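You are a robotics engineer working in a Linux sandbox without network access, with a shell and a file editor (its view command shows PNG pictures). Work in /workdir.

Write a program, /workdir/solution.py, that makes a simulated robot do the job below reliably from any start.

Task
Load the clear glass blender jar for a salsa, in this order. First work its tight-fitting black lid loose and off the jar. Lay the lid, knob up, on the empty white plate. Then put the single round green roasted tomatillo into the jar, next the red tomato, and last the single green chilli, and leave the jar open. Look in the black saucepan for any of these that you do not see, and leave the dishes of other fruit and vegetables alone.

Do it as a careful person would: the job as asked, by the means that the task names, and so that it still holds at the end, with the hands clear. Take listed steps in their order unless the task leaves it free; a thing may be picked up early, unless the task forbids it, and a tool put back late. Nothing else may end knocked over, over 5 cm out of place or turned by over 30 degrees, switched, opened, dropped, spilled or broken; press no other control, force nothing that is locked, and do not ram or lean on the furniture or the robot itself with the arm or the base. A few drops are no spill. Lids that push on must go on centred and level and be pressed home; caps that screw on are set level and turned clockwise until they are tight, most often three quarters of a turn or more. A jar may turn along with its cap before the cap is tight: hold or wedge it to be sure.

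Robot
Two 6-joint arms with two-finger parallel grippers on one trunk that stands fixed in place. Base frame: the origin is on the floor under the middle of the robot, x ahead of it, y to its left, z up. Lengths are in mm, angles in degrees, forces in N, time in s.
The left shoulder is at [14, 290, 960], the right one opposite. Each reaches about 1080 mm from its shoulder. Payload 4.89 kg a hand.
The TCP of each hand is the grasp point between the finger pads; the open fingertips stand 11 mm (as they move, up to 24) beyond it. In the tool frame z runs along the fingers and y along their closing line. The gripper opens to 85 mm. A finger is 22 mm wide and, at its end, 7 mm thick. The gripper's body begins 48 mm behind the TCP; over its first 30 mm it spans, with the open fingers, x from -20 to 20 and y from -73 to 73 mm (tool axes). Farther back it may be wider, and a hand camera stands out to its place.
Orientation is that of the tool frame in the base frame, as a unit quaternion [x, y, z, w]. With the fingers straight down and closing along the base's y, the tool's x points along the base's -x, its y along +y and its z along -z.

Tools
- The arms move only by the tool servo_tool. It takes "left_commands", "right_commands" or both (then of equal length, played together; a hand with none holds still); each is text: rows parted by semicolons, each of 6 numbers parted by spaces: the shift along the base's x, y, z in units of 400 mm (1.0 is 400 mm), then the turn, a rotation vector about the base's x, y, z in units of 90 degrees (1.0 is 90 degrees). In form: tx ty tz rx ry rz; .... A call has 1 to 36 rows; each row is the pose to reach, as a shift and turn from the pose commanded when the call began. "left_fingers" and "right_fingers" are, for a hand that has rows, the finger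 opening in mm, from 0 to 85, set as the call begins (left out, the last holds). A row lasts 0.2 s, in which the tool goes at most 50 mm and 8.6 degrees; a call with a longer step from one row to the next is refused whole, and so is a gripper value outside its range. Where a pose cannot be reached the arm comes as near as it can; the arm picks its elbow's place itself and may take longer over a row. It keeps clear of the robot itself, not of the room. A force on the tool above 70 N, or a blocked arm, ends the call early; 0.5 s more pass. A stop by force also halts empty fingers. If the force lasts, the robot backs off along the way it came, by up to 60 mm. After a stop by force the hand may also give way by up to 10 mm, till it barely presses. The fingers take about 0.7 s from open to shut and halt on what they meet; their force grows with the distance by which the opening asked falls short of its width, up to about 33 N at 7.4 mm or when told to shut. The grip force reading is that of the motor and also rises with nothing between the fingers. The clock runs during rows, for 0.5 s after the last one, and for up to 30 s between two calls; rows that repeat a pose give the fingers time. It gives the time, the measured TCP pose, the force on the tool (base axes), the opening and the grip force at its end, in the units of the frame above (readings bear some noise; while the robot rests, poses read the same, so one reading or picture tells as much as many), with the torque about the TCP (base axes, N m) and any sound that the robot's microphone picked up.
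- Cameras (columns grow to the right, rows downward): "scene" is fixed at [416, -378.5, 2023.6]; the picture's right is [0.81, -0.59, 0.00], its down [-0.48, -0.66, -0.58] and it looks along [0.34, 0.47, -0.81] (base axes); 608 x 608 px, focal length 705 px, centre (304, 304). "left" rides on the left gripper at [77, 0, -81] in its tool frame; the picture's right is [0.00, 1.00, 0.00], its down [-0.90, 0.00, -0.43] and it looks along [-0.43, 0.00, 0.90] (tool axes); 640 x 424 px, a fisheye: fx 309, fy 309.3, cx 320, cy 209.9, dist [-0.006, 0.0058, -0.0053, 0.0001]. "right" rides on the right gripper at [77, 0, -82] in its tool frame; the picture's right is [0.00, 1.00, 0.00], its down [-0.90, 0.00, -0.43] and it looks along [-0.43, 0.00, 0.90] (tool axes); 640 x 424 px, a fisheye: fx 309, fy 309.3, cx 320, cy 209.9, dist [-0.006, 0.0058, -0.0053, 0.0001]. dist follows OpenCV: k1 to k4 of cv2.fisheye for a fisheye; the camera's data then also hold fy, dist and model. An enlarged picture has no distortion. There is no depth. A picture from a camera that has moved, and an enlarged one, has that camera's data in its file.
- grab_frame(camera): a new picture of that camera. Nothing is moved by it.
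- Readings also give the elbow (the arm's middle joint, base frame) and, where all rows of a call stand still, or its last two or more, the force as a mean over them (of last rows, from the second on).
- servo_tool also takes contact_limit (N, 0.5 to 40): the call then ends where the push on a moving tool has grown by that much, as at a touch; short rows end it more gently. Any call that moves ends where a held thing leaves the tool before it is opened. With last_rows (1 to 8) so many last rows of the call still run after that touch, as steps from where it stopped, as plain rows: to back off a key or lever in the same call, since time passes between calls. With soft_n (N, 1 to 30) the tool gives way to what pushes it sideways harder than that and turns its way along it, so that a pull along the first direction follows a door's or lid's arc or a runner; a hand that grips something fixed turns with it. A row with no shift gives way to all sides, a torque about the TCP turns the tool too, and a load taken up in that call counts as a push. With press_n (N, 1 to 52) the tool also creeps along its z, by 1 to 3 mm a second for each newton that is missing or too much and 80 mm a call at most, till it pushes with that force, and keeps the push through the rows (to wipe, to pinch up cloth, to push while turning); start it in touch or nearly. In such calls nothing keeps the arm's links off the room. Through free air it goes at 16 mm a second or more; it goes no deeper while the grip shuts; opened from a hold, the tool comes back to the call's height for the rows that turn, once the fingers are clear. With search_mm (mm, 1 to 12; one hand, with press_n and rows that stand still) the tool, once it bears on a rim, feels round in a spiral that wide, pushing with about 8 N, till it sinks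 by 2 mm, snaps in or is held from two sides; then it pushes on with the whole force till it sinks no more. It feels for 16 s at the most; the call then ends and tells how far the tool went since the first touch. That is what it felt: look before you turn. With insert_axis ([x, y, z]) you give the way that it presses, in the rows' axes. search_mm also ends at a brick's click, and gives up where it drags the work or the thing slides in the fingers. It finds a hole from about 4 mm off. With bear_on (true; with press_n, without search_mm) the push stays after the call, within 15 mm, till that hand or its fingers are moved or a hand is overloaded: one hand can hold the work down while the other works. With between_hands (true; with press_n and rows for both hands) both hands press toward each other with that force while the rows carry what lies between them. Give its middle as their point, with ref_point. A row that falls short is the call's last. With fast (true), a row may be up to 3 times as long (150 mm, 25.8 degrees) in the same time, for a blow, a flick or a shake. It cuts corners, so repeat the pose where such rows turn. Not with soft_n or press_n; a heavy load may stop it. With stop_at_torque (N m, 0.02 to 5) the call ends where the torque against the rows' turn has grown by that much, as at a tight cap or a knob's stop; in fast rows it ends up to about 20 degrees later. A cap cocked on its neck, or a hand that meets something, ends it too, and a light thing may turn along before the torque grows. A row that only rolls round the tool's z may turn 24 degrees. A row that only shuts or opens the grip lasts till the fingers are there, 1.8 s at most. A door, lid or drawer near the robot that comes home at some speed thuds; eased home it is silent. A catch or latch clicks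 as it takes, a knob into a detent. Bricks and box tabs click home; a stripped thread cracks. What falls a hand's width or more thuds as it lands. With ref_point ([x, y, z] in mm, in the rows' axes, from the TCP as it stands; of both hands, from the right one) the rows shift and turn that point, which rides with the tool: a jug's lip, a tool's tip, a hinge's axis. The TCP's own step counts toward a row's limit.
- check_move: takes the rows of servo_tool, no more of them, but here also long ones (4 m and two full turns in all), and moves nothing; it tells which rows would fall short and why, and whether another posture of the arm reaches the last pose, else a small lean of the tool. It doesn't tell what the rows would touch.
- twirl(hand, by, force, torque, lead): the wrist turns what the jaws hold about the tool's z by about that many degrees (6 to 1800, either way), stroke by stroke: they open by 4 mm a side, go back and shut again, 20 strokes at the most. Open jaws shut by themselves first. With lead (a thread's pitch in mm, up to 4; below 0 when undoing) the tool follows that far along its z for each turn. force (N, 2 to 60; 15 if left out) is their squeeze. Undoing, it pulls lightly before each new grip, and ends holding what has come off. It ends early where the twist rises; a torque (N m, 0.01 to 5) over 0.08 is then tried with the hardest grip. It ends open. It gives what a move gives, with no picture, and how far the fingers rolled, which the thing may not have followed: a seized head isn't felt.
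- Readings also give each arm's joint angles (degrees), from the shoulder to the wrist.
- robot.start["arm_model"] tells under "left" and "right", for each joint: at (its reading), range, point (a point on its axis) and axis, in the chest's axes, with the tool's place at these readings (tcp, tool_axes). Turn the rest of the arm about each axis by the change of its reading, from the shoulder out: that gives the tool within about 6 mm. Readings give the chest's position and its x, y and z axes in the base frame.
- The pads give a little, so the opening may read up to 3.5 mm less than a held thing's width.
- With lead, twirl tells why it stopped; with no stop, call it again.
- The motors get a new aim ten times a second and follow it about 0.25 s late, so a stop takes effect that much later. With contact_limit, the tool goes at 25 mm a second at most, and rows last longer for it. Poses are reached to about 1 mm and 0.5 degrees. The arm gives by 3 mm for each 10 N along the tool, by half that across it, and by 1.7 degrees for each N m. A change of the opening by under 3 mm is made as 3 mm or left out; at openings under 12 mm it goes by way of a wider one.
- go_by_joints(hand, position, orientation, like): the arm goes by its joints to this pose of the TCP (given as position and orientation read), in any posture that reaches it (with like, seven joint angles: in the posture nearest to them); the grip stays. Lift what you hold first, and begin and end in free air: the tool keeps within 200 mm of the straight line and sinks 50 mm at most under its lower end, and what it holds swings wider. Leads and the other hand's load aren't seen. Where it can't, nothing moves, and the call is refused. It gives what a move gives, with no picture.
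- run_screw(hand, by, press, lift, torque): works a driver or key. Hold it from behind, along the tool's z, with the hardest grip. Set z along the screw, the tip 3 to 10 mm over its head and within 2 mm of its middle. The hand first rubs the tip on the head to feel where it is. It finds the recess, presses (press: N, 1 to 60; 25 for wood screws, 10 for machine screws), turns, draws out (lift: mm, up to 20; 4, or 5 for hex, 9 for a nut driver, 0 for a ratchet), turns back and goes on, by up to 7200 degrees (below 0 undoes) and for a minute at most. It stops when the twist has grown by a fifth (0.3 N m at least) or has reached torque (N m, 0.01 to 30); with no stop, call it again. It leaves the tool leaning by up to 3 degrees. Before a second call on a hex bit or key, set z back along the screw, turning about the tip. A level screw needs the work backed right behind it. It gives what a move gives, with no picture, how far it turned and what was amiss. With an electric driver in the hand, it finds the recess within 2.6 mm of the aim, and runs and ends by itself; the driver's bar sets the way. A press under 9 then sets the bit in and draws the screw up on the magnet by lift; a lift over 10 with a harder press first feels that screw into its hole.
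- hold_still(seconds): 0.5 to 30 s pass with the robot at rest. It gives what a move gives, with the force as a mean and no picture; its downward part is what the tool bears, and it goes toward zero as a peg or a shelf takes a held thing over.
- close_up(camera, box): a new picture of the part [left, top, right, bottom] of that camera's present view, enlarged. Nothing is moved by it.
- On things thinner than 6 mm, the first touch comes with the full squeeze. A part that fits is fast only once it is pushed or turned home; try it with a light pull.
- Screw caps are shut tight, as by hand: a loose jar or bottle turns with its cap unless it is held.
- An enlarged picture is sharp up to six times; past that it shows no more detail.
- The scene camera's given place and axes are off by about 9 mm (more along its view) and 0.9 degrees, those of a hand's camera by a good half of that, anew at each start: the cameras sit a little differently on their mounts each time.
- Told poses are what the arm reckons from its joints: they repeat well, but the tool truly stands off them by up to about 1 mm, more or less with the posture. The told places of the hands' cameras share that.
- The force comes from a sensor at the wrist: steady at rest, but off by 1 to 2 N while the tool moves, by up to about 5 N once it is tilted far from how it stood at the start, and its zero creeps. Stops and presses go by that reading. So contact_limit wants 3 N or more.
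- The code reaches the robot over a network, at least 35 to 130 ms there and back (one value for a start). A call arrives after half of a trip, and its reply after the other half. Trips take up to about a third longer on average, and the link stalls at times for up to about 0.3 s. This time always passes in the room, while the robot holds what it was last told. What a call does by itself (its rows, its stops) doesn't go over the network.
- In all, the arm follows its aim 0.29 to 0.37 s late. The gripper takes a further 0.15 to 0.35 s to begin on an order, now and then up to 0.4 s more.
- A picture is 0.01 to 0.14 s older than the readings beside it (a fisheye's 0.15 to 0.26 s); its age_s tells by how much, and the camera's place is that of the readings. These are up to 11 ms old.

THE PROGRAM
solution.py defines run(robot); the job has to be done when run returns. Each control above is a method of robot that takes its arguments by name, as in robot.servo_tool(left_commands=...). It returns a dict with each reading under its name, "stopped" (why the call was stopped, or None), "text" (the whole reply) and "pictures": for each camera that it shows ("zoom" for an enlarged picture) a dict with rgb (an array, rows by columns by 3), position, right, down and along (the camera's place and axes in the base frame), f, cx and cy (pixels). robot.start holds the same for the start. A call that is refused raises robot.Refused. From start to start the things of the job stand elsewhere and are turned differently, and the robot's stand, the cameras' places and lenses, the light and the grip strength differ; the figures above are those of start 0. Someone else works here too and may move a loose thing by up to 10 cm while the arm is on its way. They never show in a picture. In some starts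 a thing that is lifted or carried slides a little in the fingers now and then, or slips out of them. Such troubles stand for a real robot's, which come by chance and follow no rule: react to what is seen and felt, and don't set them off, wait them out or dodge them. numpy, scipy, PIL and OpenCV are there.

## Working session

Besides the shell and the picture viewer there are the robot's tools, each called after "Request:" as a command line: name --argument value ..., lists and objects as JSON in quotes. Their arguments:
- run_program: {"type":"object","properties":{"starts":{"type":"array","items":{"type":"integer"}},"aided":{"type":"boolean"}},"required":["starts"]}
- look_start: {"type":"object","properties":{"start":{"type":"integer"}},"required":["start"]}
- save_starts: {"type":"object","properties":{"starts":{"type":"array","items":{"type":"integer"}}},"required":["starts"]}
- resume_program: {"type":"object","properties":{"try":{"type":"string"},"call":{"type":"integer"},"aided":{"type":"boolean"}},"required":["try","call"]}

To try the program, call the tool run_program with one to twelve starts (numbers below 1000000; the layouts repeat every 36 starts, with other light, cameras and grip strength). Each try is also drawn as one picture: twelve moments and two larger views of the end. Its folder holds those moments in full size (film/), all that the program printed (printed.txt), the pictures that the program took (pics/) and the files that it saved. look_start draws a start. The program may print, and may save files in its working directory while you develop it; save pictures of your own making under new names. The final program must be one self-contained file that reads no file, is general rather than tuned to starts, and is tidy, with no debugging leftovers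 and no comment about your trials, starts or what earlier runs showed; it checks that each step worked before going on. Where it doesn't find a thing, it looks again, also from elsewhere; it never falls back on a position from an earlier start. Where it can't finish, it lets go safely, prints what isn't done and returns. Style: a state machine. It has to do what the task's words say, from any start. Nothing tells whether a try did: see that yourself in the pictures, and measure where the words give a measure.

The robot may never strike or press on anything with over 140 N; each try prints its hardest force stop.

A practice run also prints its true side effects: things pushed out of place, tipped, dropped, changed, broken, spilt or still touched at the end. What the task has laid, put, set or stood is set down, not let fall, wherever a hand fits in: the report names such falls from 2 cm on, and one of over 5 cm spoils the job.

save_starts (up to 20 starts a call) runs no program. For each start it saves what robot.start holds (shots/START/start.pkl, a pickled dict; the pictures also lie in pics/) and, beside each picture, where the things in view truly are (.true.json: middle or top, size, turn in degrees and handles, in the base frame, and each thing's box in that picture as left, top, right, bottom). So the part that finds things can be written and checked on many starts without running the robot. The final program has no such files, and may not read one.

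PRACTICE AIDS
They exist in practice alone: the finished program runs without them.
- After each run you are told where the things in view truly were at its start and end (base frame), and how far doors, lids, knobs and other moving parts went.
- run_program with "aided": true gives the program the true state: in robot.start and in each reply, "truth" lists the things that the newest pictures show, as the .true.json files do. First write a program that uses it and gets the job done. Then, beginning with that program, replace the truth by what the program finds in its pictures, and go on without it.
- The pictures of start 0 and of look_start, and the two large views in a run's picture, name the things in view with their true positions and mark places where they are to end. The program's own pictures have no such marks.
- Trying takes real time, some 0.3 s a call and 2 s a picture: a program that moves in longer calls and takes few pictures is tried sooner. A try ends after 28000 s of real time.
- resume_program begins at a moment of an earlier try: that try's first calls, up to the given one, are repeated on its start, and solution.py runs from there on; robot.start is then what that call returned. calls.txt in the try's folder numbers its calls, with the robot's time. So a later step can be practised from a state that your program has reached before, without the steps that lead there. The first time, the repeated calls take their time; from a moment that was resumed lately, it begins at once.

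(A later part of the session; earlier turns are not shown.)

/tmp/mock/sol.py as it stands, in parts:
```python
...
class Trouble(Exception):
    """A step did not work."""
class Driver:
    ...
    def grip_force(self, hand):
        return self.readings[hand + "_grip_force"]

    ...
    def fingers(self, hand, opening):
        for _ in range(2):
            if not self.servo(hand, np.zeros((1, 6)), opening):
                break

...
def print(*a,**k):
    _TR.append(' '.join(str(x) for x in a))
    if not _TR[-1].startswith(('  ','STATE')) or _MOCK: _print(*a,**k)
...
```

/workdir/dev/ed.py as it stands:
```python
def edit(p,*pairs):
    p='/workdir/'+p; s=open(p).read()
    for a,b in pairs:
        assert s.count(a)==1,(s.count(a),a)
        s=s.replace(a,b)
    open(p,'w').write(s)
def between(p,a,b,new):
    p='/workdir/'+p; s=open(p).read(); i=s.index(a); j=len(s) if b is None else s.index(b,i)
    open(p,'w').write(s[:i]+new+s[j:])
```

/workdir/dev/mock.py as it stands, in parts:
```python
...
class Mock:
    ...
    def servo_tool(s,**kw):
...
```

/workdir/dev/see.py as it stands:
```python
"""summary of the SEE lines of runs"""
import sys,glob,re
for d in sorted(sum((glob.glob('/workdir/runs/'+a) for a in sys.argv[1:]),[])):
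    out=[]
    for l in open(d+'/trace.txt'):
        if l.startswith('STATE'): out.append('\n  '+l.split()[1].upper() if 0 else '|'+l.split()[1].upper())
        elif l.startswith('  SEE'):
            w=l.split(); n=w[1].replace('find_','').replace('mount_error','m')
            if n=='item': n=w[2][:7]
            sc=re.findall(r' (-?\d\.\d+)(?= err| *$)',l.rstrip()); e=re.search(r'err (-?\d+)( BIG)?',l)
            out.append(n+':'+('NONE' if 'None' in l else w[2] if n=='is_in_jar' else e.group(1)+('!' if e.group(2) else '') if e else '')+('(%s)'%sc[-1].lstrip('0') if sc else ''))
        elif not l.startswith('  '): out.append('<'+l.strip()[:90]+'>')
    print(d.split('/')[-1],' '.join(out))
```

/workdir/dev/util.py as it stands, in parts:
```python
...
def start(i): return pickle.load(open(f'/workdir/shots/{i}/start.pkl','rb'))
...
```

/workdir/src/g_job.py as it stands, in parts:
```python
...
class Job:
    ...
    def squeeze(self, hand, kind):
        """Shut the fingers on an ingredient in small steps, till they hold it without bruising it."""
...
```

Request:
resume_program --try "020_start59" --call 85

```text
start 59: the program ran to its end; ended at 281 s after 86 calls; force stops 0; side effects: plum tomato broken; plum tomato is still touched; picture: runs/021_start59/film.png
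truly, at the start (base frame, mm): blender jar middle [850.0, 35.0, 1017.0], turned -10.0 degrees; blender lid middle [826.0, 39.0, 1150.0], turned -10.0 degrees; enamel plate middle [797.0, 486.0, 911.0], turned 38.0 degrees; roasted tomatillo middle [889.0, -335.0, 964.0], turned -93.0 degrees; plum tomato middle [851.0, -255.0, 972.0], turned -95.0 degrees; jalapeno chilli middle [770.0, 268.0, 911.0], turned -85.0 degrees
truly, at the end (base frame, mm): blender jar middle [851.0, 31.0, 1017.0], turned -12.0 degrees; blender lid middle [796.0, 485.0, 927.0], turned -85.0 degrees; enamel plate middle [797.0, 486.0, 911.0], turned 38.0 degrees; roasted tomatillo middle [807.0, 19.0, 938.0], turned -54.0 degrees; plum tomato middle [849.0, -255.0, 972.0], turned -94.0 degrees; jalapeno chilli middle [770.0, 268.0, 911.0], turned -85.0 degrees; saucepan middle [903.0, -358.0, 1005.0], turned -52.0 degrees; oven knob middle [637.0, -215.0, 834.0], turned to 0.0 degrees (shut 0.0, open 240.0); blender rotor middle [827.0, 36.0, 928.0], turned to 0.0 degrees (shut 0.0, open 360.0); front left burner knob middle [636.0, -425.0, 836.0], turned to 0.0 degrees (shut 0.0, open 160.0); comal griddle middle [982.0, -619.0, 959.0], turned -68.0 degrees; back left burner knob middle [636.0, -513.0, 836.0], turned to 0.0 degrees (shut 0.0, open 160.0); centre burner knob middle [636.0, -601.0, 836.0], turned to 0.0 degrees (shut 0.0, open 160.0)
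truly, parts that move: blender rotor turns from 0 (shut) to 360 (open) degrees: -0 at the start, -0 to -0 on the way, 0 at the end; pot drawer slides from 0 (shut) to 350 (open) mm: 0 at the start, 0 to 0 on the way, 0 at the end; oven knob turns from 0 (shut) to 240 (open) degrees: 0 at the start, 0 to 0 on the way, 0 at the end; front left burner knob turns from 0 (shut) to 160 (open) degrees: 0 at the start, 0 to 0 on the way, 0 at the end; pan drawer slides from 0 (shut) to 350 (open) mm: 0 at the start, 0 to 0 on the way, 0 at the end; back left burner knob turns from 0 (shut) to 160 (open) degrees: 0 at the start, 0 to 0 on the way, 0 at the end; centre burner knob turns from 0 (shut) to 160 (open) degrees: 0 at the start, 0 to 0 on the way, 0 at the end
still | 2.0 | 68.0>67.1/0.1 1.5s | 66.0>67.1/0.0 1.0s | 64.0>64.4/0.1 1.5s | 62.0>61.2/0.1 1.5s
move  | 2.0 | 68.0>67.1/0.1 1.6s None>67.1/0.0 0.9s | 66.0>67.1/0.0 1.1s None>67.1/0.0 0.9s | 64.0>64.4/0.1 1.5s None>64.4/0.0 0.9s
still | 3.0 | 67.0>67.1/0.1 1.5s | 64.0>64.4/0.2 1.6s | 61.0>61.2/0.0 1.5s | 58.0>58.5/0.1 1.5s
move  | 3.0 | 67.0>67.1/0.1 1.5s None>67.1/0.0 0.9s | 64.0>64.4/0.0 1.5s None>64.4/0.1 0.9s | 61.0>61.2/0.1 1.5s None>61.2/0.0 0.9s
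still | 3.3 | 66.7>67.1/0.1 1.5s | 63.4>63.2/0.2 1.5s | 60.1>60.5/0.1 1.6s | 56.8>57.3/0.1 1.5s
move  | 3.3 | 66.7>67.1/0.1 1.5s None>67.1/0.0 1.0s | 63.4>63.2/0.1 1.5s None>63.2/0.1 0.9s | 60.1>60.1/0.1 1.5s None>60.1/0.0 0.9s
still | 3.6 | 66.4>65.9/0.1 1.5s | 62.8>63.2/0.1 1.5s | 59.2>59.3/0.1 1.5s | 55.6>56.2/0.1 1.5s
move  | 3.6 | 66.4>65.9/0.0 1.5s None>65.9/0.0 0.9s | 62.8>63.2/0.1 1.6s None>63.2/0.0 0.9s | 59.2>59.3/0.1 1.5s None>59.3/0.1 0.9s
still | 4.0 | 66.0>65.9/0.0 1.5s | 62.0>62.0/0.0 1.5s | 58.0>58.1/0.1 1.5s | 54.0>53.8/0.1 1.2s
move  | 4.0 | 66.0>65.9/0.0 1.5s None>65.9/0.0 0.9s | 62.0>62.0/0.0 1.5s None>62.0/0.0 0.9s | 58.0>58.1/0.1 1.5s None>58.1/0.2 1.0s
55.0>55.4/0.1 1.6s | 51.4>51.9/0.0 1.6s | 47.8>48.0/0.7 1.3s | 44.2>46.0/3.5 1.5s | 55.0>55.8/0.1 1.4s | 51.4>51.5/0.1 1.5s | 47.8>47.6/0.2 1.5s | 44.2>47.2/0.1 2.0s | 55.0>55.4/0.0 1.3s | 47.8>48.0/0.0 1.2s | 44.2>44.5/0.1 1.5s
```

```bash
cd /workdir && cat > solution.py <<'E'
import numpy as np
def run(robot):
    t=[robot.start['clock']]; sg=[1]
    def rep(r,h,o):
        s='%s>%.1f/%.1f %.1fs%s'%(o,r[h+'_opening'],r[h+'_grip_force'],r['clock']-t[0],'!' if r['stopped'] else ''); t[0]=r['clock']; return s
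    def f(h,o,row='0 0 0 0 0 0'):
        kw={h+'_commands':row}
        if o is not None: kw[h+'_fingers']=o
        return rep(robot.servo_tool(**kw),h,o)
    def mv():
        sg[0]*=-1; return '0 0 %f 0 0 0'%(0.06*sg[0])
    def g(o):
        kw={'left_commands':mv(),'right_commands':'0 0 0 0 0 0'}
        if o is not None: kw['right_fingers']=o
        return rep(robot.servo_tool(**kw),'right',o)
    for step in (3.0,3.6,5.0,8.0):
        f('left',70.); out=[]; o=70.
        for k in range(2):
            o=round(o-step,1); out.append(f('left',o,mv())+' '+f('left',None)+' '+f('left',None))
        print('move ',step,*out,sep=' | ')
    for step in (4.5,5.0,6.0):
        f('left',70.); print('still',step,*[f('left',70-step*k) for k in (1,2,3,4)],sep=' | ')
    print(*[g(o) for o in (55.,None,51.6,None,48.2,None,44.8,None,None,None,None)],sep=' | ')
    print(*[f('right',o) for o in (55.,51.6,48.2,44.8,None,None)],sep=' | ')
E
```

```text
(no output)
```

Request:
resume_program --try "020_start59" --call 85

```text
start 59: the program ran to its end; ended at 243 s after 60 calls; force stops 0; side effects: plum tomato is still touched; picture: runs/022_start59/film.png
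truly, at the start (base frame, mm): blender jar middle [850.0, 35.0, 1017.0], turned -10.0 degrees; blender lid middle [826.0, 39.0, 1150.0], turned -10.0 degrees; enamel plate middle [797.0, 486.0, 911.0], turned 38.0 degrees; roasted tomatillo middle [889.0, -335.0, 964.0], turned -93.0 degrees; plum tomato middle [851.0, -255.0, 972.0], turned -95.0 degrees; jalapeno chilli middle [770.0, 268.0, 911.0], turned -85.0 degrees
truly, at the end (base frame, mm): blender jar middle [851.0, 31.0, 1017.0], turned -12.0 degrees; blender lid middle [796.0, 485.0, 927.0], turned -85.0 degrees; enamel plate middle [797.0, 486.0, 911.0], turned 38.0 degrees; roasted tomatillo middle [807.0, 19.0, 938.0], turned -54.0 degrees; plum tomato middle [849.0, -256.0, 972.0], turned -95.0 degrees; jalapeno chilli middle [770.0, 268.0, 911.0], turned -85.0 degrees; saucepan middle [903.0, -358.0, 1005.0], turned -52.0 degrees; oven knob middle [637.0, -215.0, 834.0], turned to 0.0 degrees (shut 0.0, open 240.0); blender rotor middle [827.0, 36.0, 928.0], turned to 0.0 degrees (shut 0.0, open 360.0); front left burner knob middle [636.0, -425.0, 836.0], turned to 0.0 degrees (shut 0.0, open 160.0); comal griddle middle [982.0, -619.0, 959.0], turned -68.0 degrees; back left burner knob middle [636.0, -513.0, 836.0], turned to 0.0 degrees (shut 0.0, open 160.0); centre burner knob middle [636.0, -601.0, 836.0], turned to 0.0 degrees (shut 0.0, open 160.0)
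truly, parts that move: oven knob turns from 0 (shut) to 240 (open) degrees: 0 at the start, 0 to 0 on the way, 0 at the end; blender rotor turns from 0 (shut) to 360 (open) degrees: 0 at the start, 0 to 0 on the way, 0 at the end; front left burner knob turns from 0 (shut) to 160 (open) degrees: 0 at the start, 0 to 0 on the way, 0 at the end; back left burner knob turns from 0 (shut) to 160 (open) degrees: 0 at the start, 0 to 0 on the way, 0 at the end; centre burner knob turns from 0 (shut) to 160 (open) degrees: 0 at the start, 0 to 0 on the way, 0 at the end
move  | 3.0 | 67.0>67.1/0.1 1.5s None>67.1/0.0 1.0s None>67.1/0.1 0.9s | 64.0>64.4/0.1 1.5s None>64.4/0.2 0.9s None>64.4/0.1 0.9s
move  | 3.6 | 66.4>66.3/0.1 1.5s None>66.3/0.0 1.0s None>66.3/0.0 0.9s | 62.8>63.2/0.1 1.5s None>63.2/0.1 0.9s None>63.2/0.0 1.0s
move  | 5.0 | 65.0>65.1/0.1 1.5s None>65.1/0.1 0.9s None>65.1/0.2 1.0s | 60.0>60.5/0.0 1.5s None>60.5/0.1 1.0s None>60.5/0.0 0.9s
move  | 8.0 | 62.0>62.4/0.0 1.5s None>62.4/0.0 1.0s None>62.4/0.0 0.9s | 54.0>54.2/0.1 1.5s None>54.2/0.1 0.9s None>54.2/0.3 0.9s
still | 4.5 | 65.5>65.1/0.1 1.1s | 61.0>61.2/0.0 1.1s | 56.5>56.6/0.0 1.3s | 52.0>52.3/0.0 1.3s
still | 5.0 | 65.0>65.1/0.1 1.3s | 60.0>60.5/0.1 1.3s | 55.0>55.4/0.0 1.3s | 50.0>50.3/0.1 1.2s
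still | 6.0 | 64.0>64.4/0.0 1.2s | 58.0>58.5/0.0 1.3s | 52.0>52.3/0.1 1.3s | 46.0>46.4/0.0 1.3s
55.0>55.4/0.1 1.6s | None>55.4/0.0 0.9s | 51.6>51.9/0.0 1.5s | None>51.9/0.1 0.9s | 48.2>48.0/0.0 1.5s | None>48.0/0.3 1.0s | 44.8>42.1/16.8 1.5s | None>44.9/0.3 0.8s! | None>45.2/0.8 0.9s | None>45.2/0.3 0.9s | None>44.9/0.3 1.0s
55.0>55.0/0.1 1.3s | 51.6>51.9/0.0 1.5s | 48.2>48.0/0.1 1.6s | 44.8>45.2/0.4 1.5s | None>45.2/0.0 0.9s | None>45.2/0.6 0.9s
```

```bash
cd /workdir && cat > solution.py <<'E'
import numpy as np
def run(robot):
    t=[robot.start['clock']]; sg=[1]
    def rep(r,h,o):
        s='%s>%.1f/%.1f %.1fs%s'%(o,r[h+'_opening'],r[h+'_grip_force'],r['clock']-t[0],'!' if r['stopped'] else ''); t[0]=r['clock']; return s
    def f(h,o,row='0 0 0 0 0 0'):
        kw={h+'_commands':row}
        if o is not None: kw[h+'_fingers']=o
        return rep(robot.servo_tool(**kw),h,o)
    for a in (43,43,42,42,42,42,41,41,40,43):
        print(*[f('right',o) for o in (70.,a,None,None)][1:],sep=' | ')
    f('right',70.)
E
grep -n "STATE pick" -A12 runs/020_start59/trace.txt | grep -E "contact_limit" | cut -c1-120
```

```text
95-  #66 136.8 r rows4 {'contact_limit': 6.0} [886.3, -331.5, 975.6] F [-0.3, 0.2, 0.5] op 59.3 0.0  
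122-  #85 171.3 r rows4 {'contact_limit': 6.0} [849.5, -254.9, 980.0] F [-0.2, 0.2, 0.4] op 69.8 0.0  
151-  #107 220.1 l rows4 {'contact_limit': 6.0} [768.6, 274.4, 928.1] F [-0.1, -0.3, 0.5] op 56.6 0.0  
```

Request:
resume_program --try "020_start59" --call 85

```text
start 59: the program ran to its end; ended at 227 s after 41 calls; force stops 0; side effects: plum tomato broken; picture: runs/023_start59/film.png
truly, at the start (base frame, mm): blender jar middle [850.0, 35.0, 1017.0], turned -10.0 degrees; blender lid middle [826.0, 39.0, 1150.0], turned -10.0 degrees; enamel plate middle [797.0, 486.0, 911.0], turned 38.0 degrees; roasted tomatillo middle [889.0, -335.0, 964.0], turned -93.0 degrees; plum tomato middle [851.0, -255.0, 972.0], turned -95.0 degrees; jalapeno chilli middle [770.0, 268.0, 911.0], turned -85.0 degrees
truly, at the end (base frame, mm): blender jar middle [851.0, 31.0, 1017.0], turned -12.0 degrees; blender lid middle [796.0, 485.0, 927.0], turned -85.0 degrees; enamel plate middle [797.0, 486.0, 911.0], turned 38.0 degrees; roasted tomatillo middle [807.0, 19.0, 938.0], turned -54.0 degrees; plum tomato middle [850.0, -255.0, 972.0], turned -93.0 degrees; jalapeno chilli middle [770.0, 268.0, 911.0], turned -85.0 degrees; saucepan middle [903.0, -358.0, 1005.0], turned -52.0 degrees; oven knob middle [637.0, -215.0, 834.0], turned to 0.0 degrees (shut 0.0, open 240.0); blender rotor middle [827.0, 36.0, 928.0], turned to 0.0 degrees (shut 0.0, open 360.0); front left burner knob middle [636.0, -425.0, 836.0], turned to 0.0 degrees (shut 0.0, open 160.0); comal griddle middle [982.0, -619.0, 959.0], turned -68.0 degrees; back left burner knob middle [636.0, -513.0, 836.0], turned to 0.0 degrees (shut 0.0, open 160.0); centre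 burner knob middle [636.0, -601.0, 836.0], turned to 0.0 degrees (shut 0.0, open 160.0)
truly, parts that move: oven knob turns from 0 (shut) to 240 (open) degrees: 0 at the start, 0 to 0 on the way, 0 at the end; blender rotor turns from 0 (shut) to 360 (open) degrees: 0 at the start, 0 to 0 on the way, 0 at the end; front left burner knob turns from 0 (shut) to 160 (open) degrees: 0 at the start, 0 to 0 on the way, 0 at the end; back left burner knob turns from 0 (shut) to 160 (open) degrees: 0 at the start, 0 to 0 on the way, 0 at the end; centre burner knob turns from 0 (shut) to 160 (open) degrees: 0 at the start, 0 to 0 on the way, 0 at the end
43>45.2/5.1 2.3s | None>44.9/7.2 0.9s | None>44.9/7.5 1.0s
43>45.2/6.8 2.3s | None>45.2/6.6 1.0s | None>45.2/6.2 0.9s
42>44.9/7.4 2.4s | None>44.5/7.7 1.0s | None>44.5/8.1 0.9s
42>44.5/9.8 2.2s | None>44.5/9.1 0.9s | None>44.5/9.3 0.9s
42>44.5/8.9 2.1s | None>44.5/8.8 0.9s | None>44.5/9.2 1.0s
42>44.5/9.4 2.1s | None>44.5/9.4 0.9s | None>44.5/9.8 0.9s
41>44.1/11.3 2.1s | None>44.1/11.5 0.9s | None>44.1/11.7 0.9s
41>43.7/10.4 2.1s | None>43.7/10.4 0.9s | None>43.7/10.6 0.9s
40>43.3/12.3 2.2s | None>43.3/11.7 0.9s | None>43.3/12.2 0.9s
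43>45.6/0.0 2.5s | None>43.3/0.1 0.6s! | None>43.3/0.5 0.9s
```

```bash
cd /workdir && cat > solution.py <<'E'
import numpy as np
def run(robot):
    t=[robot.start['clock']]; sg=[1]
    def rep(r,h,o):
        s='%s>%.1f/%.1f %.1fs%s'%(o,r[h+'_opening'],r[h+'_grip_force'],r['clock']-t[0],'!' if r['stopped'] else ''); t[0]=r['clock']; return s
    def f(h,o,row='0 0 0 0 0 0'):
        kw={h+'_commands':row}
        if o is not None: kw[h+'_fingers']=o
        return rep(robot.servo_tool(**kw),h,o)
    h,w=('right',36) if robot.start['right_position'][2]<1000 else ('left',26)
    for a in (0.5,1,1.5,2,3,4,5,6,8,w,3):
        print(*[f(h,o) for o in (w+4.,w-a,None)][1:],sep=' | ')
    f(h,56.)
E
```

```text
(no output)
```

Request:
resume_program --try "020_start59" --call 66

```text
start 59: the program ran to its end; ended at 180 s after 34 calls; force stops 0; side effects: none; picture: runs/024_start59/film.png
truly, at the start (base frame, mm): blender jar middle [850.0, 35.0, 1017.0], turned -10.0 degrees; blender lid middle [826.0, 39.0, 1150.0], turned -10.0 degrees; enamel plate middle [797.0, 486.0, 911.0], turned 38.0 degrees; roasted tomatillo middle [889.0, -335.0, 964.0], turned -93.0 degrees; plum tomato middle [851.0, -255.0, 972.0], turned -95.0 degrees; jalapeno chilli middle [770.0, 268.0, 911.0], turned -85.0 degrees
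truly, at the end (base frame, mm): blender jar middle [851.0, 31.0, 1017.0], turned -12.0 degrees; blender lid middle [796.0, 485.0, 927.0], turned -85.0 degrees; enamel plate middle [797.0, 486.0, 911.0], turned 38.0 degrees; roasted tomatillo middle [888.0, -335.0, 964.0], turned -92.0 degrees; plum tomato middle [851.0, -255.0, 972.0], turned -95.0 degrees; jalapeno chilli middle [770.0, 268.0, 911.0], turned -85.0 degrees; saucepan middle [903.0, -358.0, 1005.0], turned -52.0 degrees; comal griddle middle [982.0, -619.0, 959.0], turned -68.0 degrees; front left burner knob middle [636.0, -425.0, 836.0], turned to 0.0 degrees (shut 0.0, open 160.0); oven knob middle [637.0, -215.0, 834.0], turned to 0.0 degrees (shut 0.0, open 240.0); back left burner knob middle [636.0, -513.0, 836.0], turned to 0.0 degrees (shut 0.0, open 160.0); blender rotor middle [827.0, 36.0, 928.0], turned to -0.0 degrees (shut 0.0, open 360.0); centre burner knob middle [636.0, -601.0, 836.0], turned to 0.0 degrees (shut 0.0, open 160.0)
truly, parts that move: blender rotor turns from 0 (shut) to 360 (open) degrees: -0 at the start, -0 to -0 on the way, -0 at the end; pot drawer slides from 0 (shut) to 350 (open) mm: 0 at the start, 0 to 0 on the way, 0 at the end; oven knob turns from 0 (shut) to 240 (open) degrees: 0 at the start, 0 to 0 on the way, 0 at the end; front left burner knob turns from 0 (shut) to 160 (open) degrees: 0 at the start, 0 to 0 on the way, 0 at the end; pan drawer slides from 0 (shut) to 350 (open) mm: 0 at the start, 0 to 0 on the way, 0 at the end; back left burner knob turns from 0 (shut) to 160 (open) degrees: 0 at the start, 0 to 0 on the way, 0 at the end; centre burner knob turns from 0 (shut) to 160 (open) degrees: 0 at the start, 0 to 0 on the way, 0 at the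 end
35.5>36.3/2.0 1.2s | None>36.3/2.2 1.1s
35>36.3/2.3 1.3s | None>36.3/2.3 0.9s
34.5>36.3/2.7 2.1s | None>36.3/3.6 0.9s
34>36.3/4.4 1.6s | None>36.3/4.8 0.9s
33>35.9/9.4 1.1s | None>35.9/9.0 0.9s
32>35.5/13.1 1.5s | None>35.5/13.3 0.9s
31>35.5/16.6 1.4s | None>35.5/16.5 0.9s
30>35.5/18.1 2.1s | None>35.5/17.3 0.9s
28>35.1/27.0 2.0s | None>35.1/27.2 0.9s
0>35.1/28.6 1.3s | None>35.1/28.4 0.9s
33>35.9/9.7 1.6s | None>35.9/9.5 0.9s
```

Request:
resume_program --try "020_start60" --call 108

```text
start 60: the program ran to its end; ended at 258 s after 34 calls; force stops 0; side effects: none; picture: runs/025_start60/film.png
truly, at the start (base frame, mm): blender jar middle [896.0, 55.0, 1017.0], turned 47.0 degrees; blender lid middle [880.0, 37.0, 1150.0], turned 47.0 degrees; enamel plate middle [782.0, 593.0, 911.0], turned -9.0 degrees; roasted tomatillo middle [889.0, -284.0, 964.0], turned -93.0 degrees; plum tomato middle [851.0, -205.0, 972.0], turned -95.0 degrees; jalapeno chilli middle [740.0, 261.0, 911.0], turned -163.0 degrees
truly, at the end (base frame, mm): blender jar middle [894.0, 50.0, 1017.0], turned 47.0 degrees; blender lid middle [782.0, 594.0, 927.0], turned 143.0 degrees; enamel plate middle [782.0, 593.0, 911.0], turned -9.0 degrees; roasted tomatillo middle [853.0, 38.0, 937.0], turned 70.0 degrees; plum tomato middle [890.0, 16.0, 952.0], turned -146.0 degrees; jalapeno chilli middle [740.0, 263.0, 911.0], turned -163.0 degrees; pot drawer middle [854.0, 192.0, 750.0], slid to 0.0 (shut 0.0, open 350.0); blender rotor middle [877.0, 32.0, 928.0], turned to -2.6 degrees (shut 0.0, open 360.0); water bottle middle [1075.0, 245.0, 1040.0], turned 180.0 degrees; lid middle [1075.0, 245.0, 1168.0], turned 180.0 degrees; ceramic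 goose middle [1099.0, 447.0, 1034.0], turned -118.0 degrees; herb jar middle [1130.0, 100.0, 1004.0], turned -70.0 degrees
truly, parts that move: blender rotor turns from 0 (shut) to 360 (open) degrees: -0 at the start, -2.6 to -0 on the way, -2.6 at the end; pot drawer slides from 0 (shut) to 350 (open) mm: 0 at the start, 0 to 0 on the way, 0 at the end; oven knob turns from 0 (shut) to 240 (open) degrees: 0 at the start, 0 to 0 on the way, 0 at the end; pan drawer slides from 0 (shut) to 350 (open) mm: 0 at the start, 0 to 0 on the way, 0 at the end; front left burner knob turns from 0 (shut) to 160 (open) degrees: 0 at the start, 0 to 0 on the way, 0 at the end; back left burner knob turns from 0 (shut) to 160 (open) degrees: 0 at the start, 0 to 0 on the way, 0 at the end; centre burner knob turns from 0 (shut) to 160 (open) degrees: 0 at the start, 0 to 0 on the way, 0 at the end
25.5>26.8/2.3 1.3s | None>26.8/1.6 0.8s
25>26.8/2.7 2.8s | None>26.8/3.3 0.9s
24.5>26.4/4.3 1.1s | None>26.4/3.7 0.9s
24>26.4/5.4 1.3s | None>26.4/5.2 0.8s
23>26.4/6.8 1.3s | None>26.4/6.5 0.9s
22>26.4/8.9 1.2s | None>26.4/8.9 0.9s
21>26.0/13.7 1.5s | None>26.0/13.7 0.8s
20>26.0/14.3 1.9s | None>26.0/14.4 0.9s
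18>26.0/24.0 2.1s | None>26.0/24.0 0.9s
0>26.0/24.4 1.2s | None>26.0/25.0 0.9s
23>26.4/7.9 1.3s | None>26.4/8.7 0.9s
```

```bash
cd /workdir && grep -n "STATE pick" -A12 runs/020_start60/trace.txt | grep -E "contact_limit" | cut -c1-120;  awk '/STATE pick/{n++} n>=3' runs/020_start62/trace.txt | cut -c1-230 | head -44
```

```text
99-  #70 142.2 r rows4 {'contact_limit': 6.0} [886.9, -281.5, 974.7] F [-0.4, -0.4, -0.1] op 59.1 0.0  
125-  #88 173.9 r rows4 {'contact_limit': 6.0} [848.6, -206.1, 979.7] F [0.2, -0.3, 0.0] op 70.5 0.0  
152-  #108 215.3 l rows4 {'contact_limit': 6.0} [744.4, 263.9, 928.6] F [-0.1, 0.0, 0.5] op 56.4 0.0  
STATE pick t=222
  #116 227.2 l rows14 {'left_fingers': 56.0} [992.6, 435.2, 1000.7] F [-0.2, -2.3, 1.6] op 55.9 0.1  
  #117 grab_frame left
  SEE find_item chilli [1030.3  494.2  912. ] yaw 93 0.74 err 8
  #118 228.4 l rows2  [999.3, 448.5, 989.5] F [0.3, -2.1, 1.4] op 55.9 0.1  
  #119 232.3 l rows4 {'contact_limit': 6.0} [1027.3, 488.4, 931.2] F [-0.2, -2.2, 1.5] op 55.9 0.0  
  #120 233.5 l rows1 {'left_fingers': 32.3} [1027.2, 488.5, 931.4] F [-0.6, -2.1, 1.7] op 31.9 0.1   | chilli [1035, 486, 911] y-87 t6
  #121 234.9 l rows1 {'left_fingers': 29.299999999999997} [1027.2, 488.4, 931.5] F [-0.5, -2.3, 1.6] op 28.9 0.1  
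  #122 236.4 l rows1 {'left_fingers': 26.299999999999997} [1027.2, 488.4, 931.5] F [-0.2, -2.3, 1.8] op 27.0 1.3  
  #123 237.7 l rows1 {'left_fingers': 23.299999999999997} [1027.2, 488.3, 931.6] F [-0.4, -2.2, 1.6] op 25.5 5.6  
  #124 239.3 l rows5  [995.1, 440.2, 1000.7] F [0.5, -2.1, 0.5] op 25.5 5.0   | chilli [1003, 438, 980] y-93 t6
STATE deliver t=239
  #125 242.0 l rows13  [928.7, 315.4, 1200.9] F [0.0, -1.7, 1.3] op 22.8 0.0 in row 7 (left hand): the held thing left the tool; the commanded p thud | chilli [1074, 396, 910] y25 t166
Could not put it into the jar: the load has left the fingers.
STATE recover t=242
STATE peek t=242
  #126 244.5 l rows8 {'left_fingers': 85.0} [943.5, 123.4, 1192.9] F [-0.5, -0.9, 0.7] op 85.1 0.0  
  #127 grab_frame left
  SEE find_jar  [943.6 124.1 900. ]  0.54 err 1
  SEE is_in_jar chilli False  
STATE survey t=244
  #128 249.8 l rows22 {'left_fingers': 85.0} [760.5, 520.6, 1329.8] F [0.2, 0.8, -0.1] op 85.1 0.2  
  #129 252.1 r rows8 {'right_fingers': 85.0} [699.9, -329.8, 1330.2] F [-0.7, 0.6, 0.2] op 85.1 0.1  
  #130 grab_frame left
  #131 grab_frame right
  #132 254.6 l rows8 {'left_fingers': 85.0} [605.1, 329.5, 1370.2] F [0.3, 0.1, 0.5] op 85.1 0.1  
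  #133 256.6 r rows7 {'right_fingers': 85.0} [670.3, -190.5, 1370.1] F [-0.5, 0.5, -0.8] op 85.1 0.0  
  #134 grab_frame left
  #135 grab_frame right
  SEE find_pan  [ 898.6 -245.9  947. ]  0.77 err 5
  SEE find_plate  [863.4 640.1 900. ]  0.53 err 3
  SEE find_knob  [863.1 637.  945. ]  0.54 err 5
  SEE find_jar  [940.4 117.  900. ]  0.49 err 7
  SEE find_handle  52.1  0.63 err 1
  SEE find_item chilli [1063.2  394.6  912. ] yaw 36 0.65 err 11
STATE pick t=257
  #136 261.6 r rows11 {'right_fingers': 85.0} [500.0, -449.6, 1339.9] F [-0.6, 1.3, 0.1] op 85.1 0.0  
  #137 266.2 l rows18 {'left_fingers': 56.0} [1006.1, 352.7, 991.7] F [-0.1, -2.2, 1.5] op 56.2 0.0  
  #138 grab_frame left
  SEE find_item chilli [1066.3  393.   912. ] yaw 25 0.67 err 8
  #139 267.4 l rows2  [1016.3, 357.6, 981.4] F [-0.3, -2.3, 1.5] op 56.2 0.1  
  #140 271.3 l rows4 {'contact_limit': 6.0} [1061.0, 389.0, 927.8] F [0.0, -2.0, 1.9] op 56.2 0.1  
  #141 272.5 l rows1 {'left_fingers': 32.3} [1061.0, 388.9, 928.0] F [0.0, -2.2, 2.1] op 32.3 0.1  
  #142 273.9 l rows1 {'left_fingers': 29.299999999999997} [1061.0, 388.9, 927.9] F [-0.2, -2.0, 2.0] op 29.3 0.0  
```

```bash
cd /workdir && cat > /tmp/p.py <<'E'
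exec(open('dev/ed.py').read())
between('src/g_job.py','    def squeeze(self, hand, kind):','    # ------------------------------------------------------------ the shut jar','''    def squeeze(self, hand, kind):
        """Bring the fingers up to an ingredient, then shut them by just so much that they hold it unbruised."""
        for opening in kind.width + np.array([3.0, -5.7, -11.0]):
            self.driver.fingers(hand, opening)
            if self.driver.grip_force(hand) > 3.0 + 2.0 * (opening > kind.width):
                return
        raise Trouble(f"the fingers missed the {kind.name}")

''')
E
python /tmp/p.py; python dev/see.py 020_start50 020_start61 | cut -c1-1500; grep -B28 "not steady" runs/020_start50/trace.txt | cut -c1-150; grep -B24 "not steady" runs/020_start61/trace.txt | grep -v grab | cut -c1-150
```

```text
020_start50 |CALIBRATE m:(.78) m:(.74) corner:(.51) |SURVEY pan:2(.69) plate:5(.65) knob:3(.61) handle:-1(.57) chilli:14!(.69) tomato:2(.6) tomatil:2(.51) |TURN_JAR knob:2(.78) knob:2(.73) |PULL_LID jar:3(.54) handle:0(.59) knob:2(.7) |LAY_LID plate:2(.57) knob:1(.71) |TURN_BACK jar:1(.48) jar:2(.51) |PICK pan:9(.58) tomatil:0(.58) pan:5(.62) tomatil:1(.58) pan:9(.61) tomatil:1(.56) pan:6(.62) tomatil:1(.61) pan:1(.64) tomatil:0(.61) <Could not pick an ingredient up: its place is not steady.> |RECOVER |SURVEY pan:1(.7) plate:4(.65) knob:3(.7) jar:3(.4) handle:-1(.68) chilli:14!(.69) tomato:2(.59) tomatil:1(.54) |PICK pan:0(.7) tomatil:1(.62) |DELIVER jar:0(.41) |PEEK jar:1(.7) is_in_jar:tomatillo |PICK pan:1(.73) tomato:2(.69) pan:2(.71) tomato:1(.67) |DELIVER jar:1(.39) |PEEK jar:1(.53) is_in_jar:tomato |PICK chilli:7(.68) chilli:8(.72) |DELIVER jar:2(.5) |PEEK jar:1(.47) is_in_jar:chilli |CHECK |SURVEY pan:2(.7) plate:4(.65) knob:4(.7) jar:2(.38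) handle:-1(.67) <The jar is loaded and open.> <END clock 288 calls 147 cpu 41 troubles 1>
020_start61 |CALIBRATE m:(.76) m:(.75) corner:(.47) |SURVEY pan:3(.67) plate:6(.56) knob:4(.56) handle:0(.5) chilli:5(.66) tomato:6(.56) tomatil:7(.56) |PULL_LID jar:5(.58) handle:-1(.45) knob:2(.73) |LAY_LID plate:8(.51) plate:3(.45) plate:7(.49) plate:3(.48) plate:8(.48) <Could not lay the lid on the plate: its place is not steady.> |RECOVER |SURVEY pan:4(.71) plate:16!(.5) jar:5(.46) handle:0(.67) chilli:NONE(.23) tomato:5(.58) tomatil:6(.56) pan:2(.67) plate:16!(.5) jar:5(.45) handle:-1(.69) chilli:NONE(.23) tomato:5(.66) tomatil:4(.6) pan:2(.67) plate:8(.42) jar:2(.43) handle:0(.61) chilli:3(.64) tomato:5(.66) tomatil:4(.6) |LAY_LID plate:8(.48) plate:3(.44) plate:3(.42) knob:2(.63) |PICK pan:1(.7) tomatil:0(.63) |DELIVER jar:2(.41) |PEEK jar:1(.64) is_in_jar:tomatillo |PICK pan:2(.71) tomato:1(.66) |DELIVER jar:0(.41) |PEEK jar:2(.57) is_in_jar:tomato |PICK chilli:9(.72) chilli:8(.71) |DELIVER jar:2(.38) |PEEK jar:2(.46) is_in_jar:chilli |CHECK |SURVEY pan:2(.68) plate:7(.56) knob:5(.51) jar:6(.32) handle:2(.65) <The jar is loaded and open.> <END clock 268 calls 148 cpu 35 troubles 1>
  #56 114.3 l rows16  [681.6, 84.8, 1132.9] F [1.0, -1.0, -0.2] op 6.2 40.6   | jar [768, 117, 1018] y1 t0
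  #57 115.6 l rows1 {'left_fingers': 36.0} [681.5, 84.9, 1132.9] F [-0.3, 0.3, -0.4] op 35.9 0.0  
  #58 117.2 l rows4  [678.6, 84.1, 1188.3] F [0.1, 0.0, -0.8] op 35.9 0.0  
  #59 grab_frame left
  #60 grab_frame right
  SEE find_jar  [742.  117.5 900. ]  0.51 err 2
STATE pick t=117
  #61 123.0 l rows13 {'left_fingers': 85.0} [500.3, 469.2, 1340.8] F [2.4, 2.2, 0.4] op 85.0 0.1  
  #62 127.6 r rows16 {'right_fingers': 59.0} [872.7, -263.4, 1061.6] F [-0.5, 0.1, 0.2] op 58.9 0.1  
  #63 grab_frame right
  SEE find_pan  [ 848.3 -232.5  947. ]  0.58 err 9
  SEE find_item tomatillo [ 888.6 -285.2  964. ] yaw 0 0.58 err 0
  #64 131.0 r rows3 {'right_fingers': 59.0} [874.7, -264.4, 1062.2] F [-0.7, 0.7, -0.5] op 58.9 0.0  
  #65 grab_frame right
  SEE find_pan  [ 846.  -239.6  947. ]  0.62 err 5
  SEE find_item tomatillo [ 888.6 -284.2  964. ] yaw 0 0.58 err 1
  #66 132.9 r rows3 {'right_fingers': 59.0} [873.3, -264.2, 1063.7] F [-0.4, 0.1, 0.3] op 58.9 0.0  
  #67 grab_frame right
  SEE find_pan  [ 848.2 -232.4  947. ]  0.61 err 9
  SEE find_item tomatillo [ 888.  -284.2  964. ] yaw 0 0.56 err 1
  #68 135.8 r rows3 {'right_fingers': 59.0} [874.2, -262.3, 1062.1] F [-0.6, -0.4, 0.2] op 58.9 0.0  
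  #69 grab_frame right
  SEE find_pan  [ 844.5 -239.2  947. ]  0.62 err 6
  SEE find_item tomatillo [ 887.7 -284.8  964. ] yaw 0 0.61 err 1
  #70 138.0 r rows3 {'right_fingers': 59.0} [871.4, -264.6, 1063.3] F [-0.1, 0.1, 0.2] op 58.9 0.1  
  #71 grab_frame right
  SEE find_pan  [ 850.1 -241.9  947. ]  0.64 err 1
  SEE find_item tomatillo [ 888.6 -285.1  964. ] yaw 0 0.61 err 0
Could not pick an ingredient up: its place is not steady.
  #35 73.0 r rows26 {'right_fingers': 85.0} [619.9, -20.3, 1370.3] F [0.4, 0.8, -0.1] op 85.1 0.0  
  SEE find_plate  [724.9 507.4 900. ]  0.51 err 8
  #38 74.6 l rows2  [723.8, 509.8, 1016.0] F [-0.1, 0.2, 0.0] op 39.2 28.5   | lid [726, 506, 987] y-71 t0
  #39 75.7 r rows2 {'right_fingers': 85.0} [620.3, -20.1, 1369.8] F [0.2, 0.9, 0.6] op 85.1 0.0  
  SEE find_plate  [714.9 511.2 900. ]  0.45 err 3
  #42 77.3 l rows2  [714.6, 513.8, 1016.4] F [0.9, 0.2, -0.2] op 39.2 28.8   | lid [716, 510, 988] y-71 t1
  #43 78.5 r rows2 {'right_fingers': 85.0} [620.2, -20.2, 1369.9] F [0.4, 0.8, 0.1] op 85.1 0.0  
  SEE find_plate  [724.3 507.4 900. ]  0.49 err 7
  #46 80.0 l rows2  [723.3, 509.8, 1016.1] F [0.3, 0.3, -0.4] op 39.2 28.8   | lid [725, 505, 987] y-71 t0
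  #47 81.2 r rows2 {'right_fingers': 85.0} [619.5, -19.7, 1370.3] F [-0.1, 1.2, 0.6] op 85.1 0.1  
  SEE find_plate  [714.9 511.2 900. ]  0.48 err 3
  #50 82.7 l rows2  [713.9, 513.9, 1015.6] F [1.1, -0.4, -0.7] op 39.2 28.7   | lid [716, 510, 987] y-71 t0
  #51 83.8 r rows2 {'right_fingers': 85.0} [619.6, -19.9, 1369.2] F [-0.2, 0.6, 0.7] op 85.1 0.1  
  SEE find_plate  [724.9 506.8 900. ]  0.48 err 8
Could not lay the lid on the plate: its place is not steady.
```

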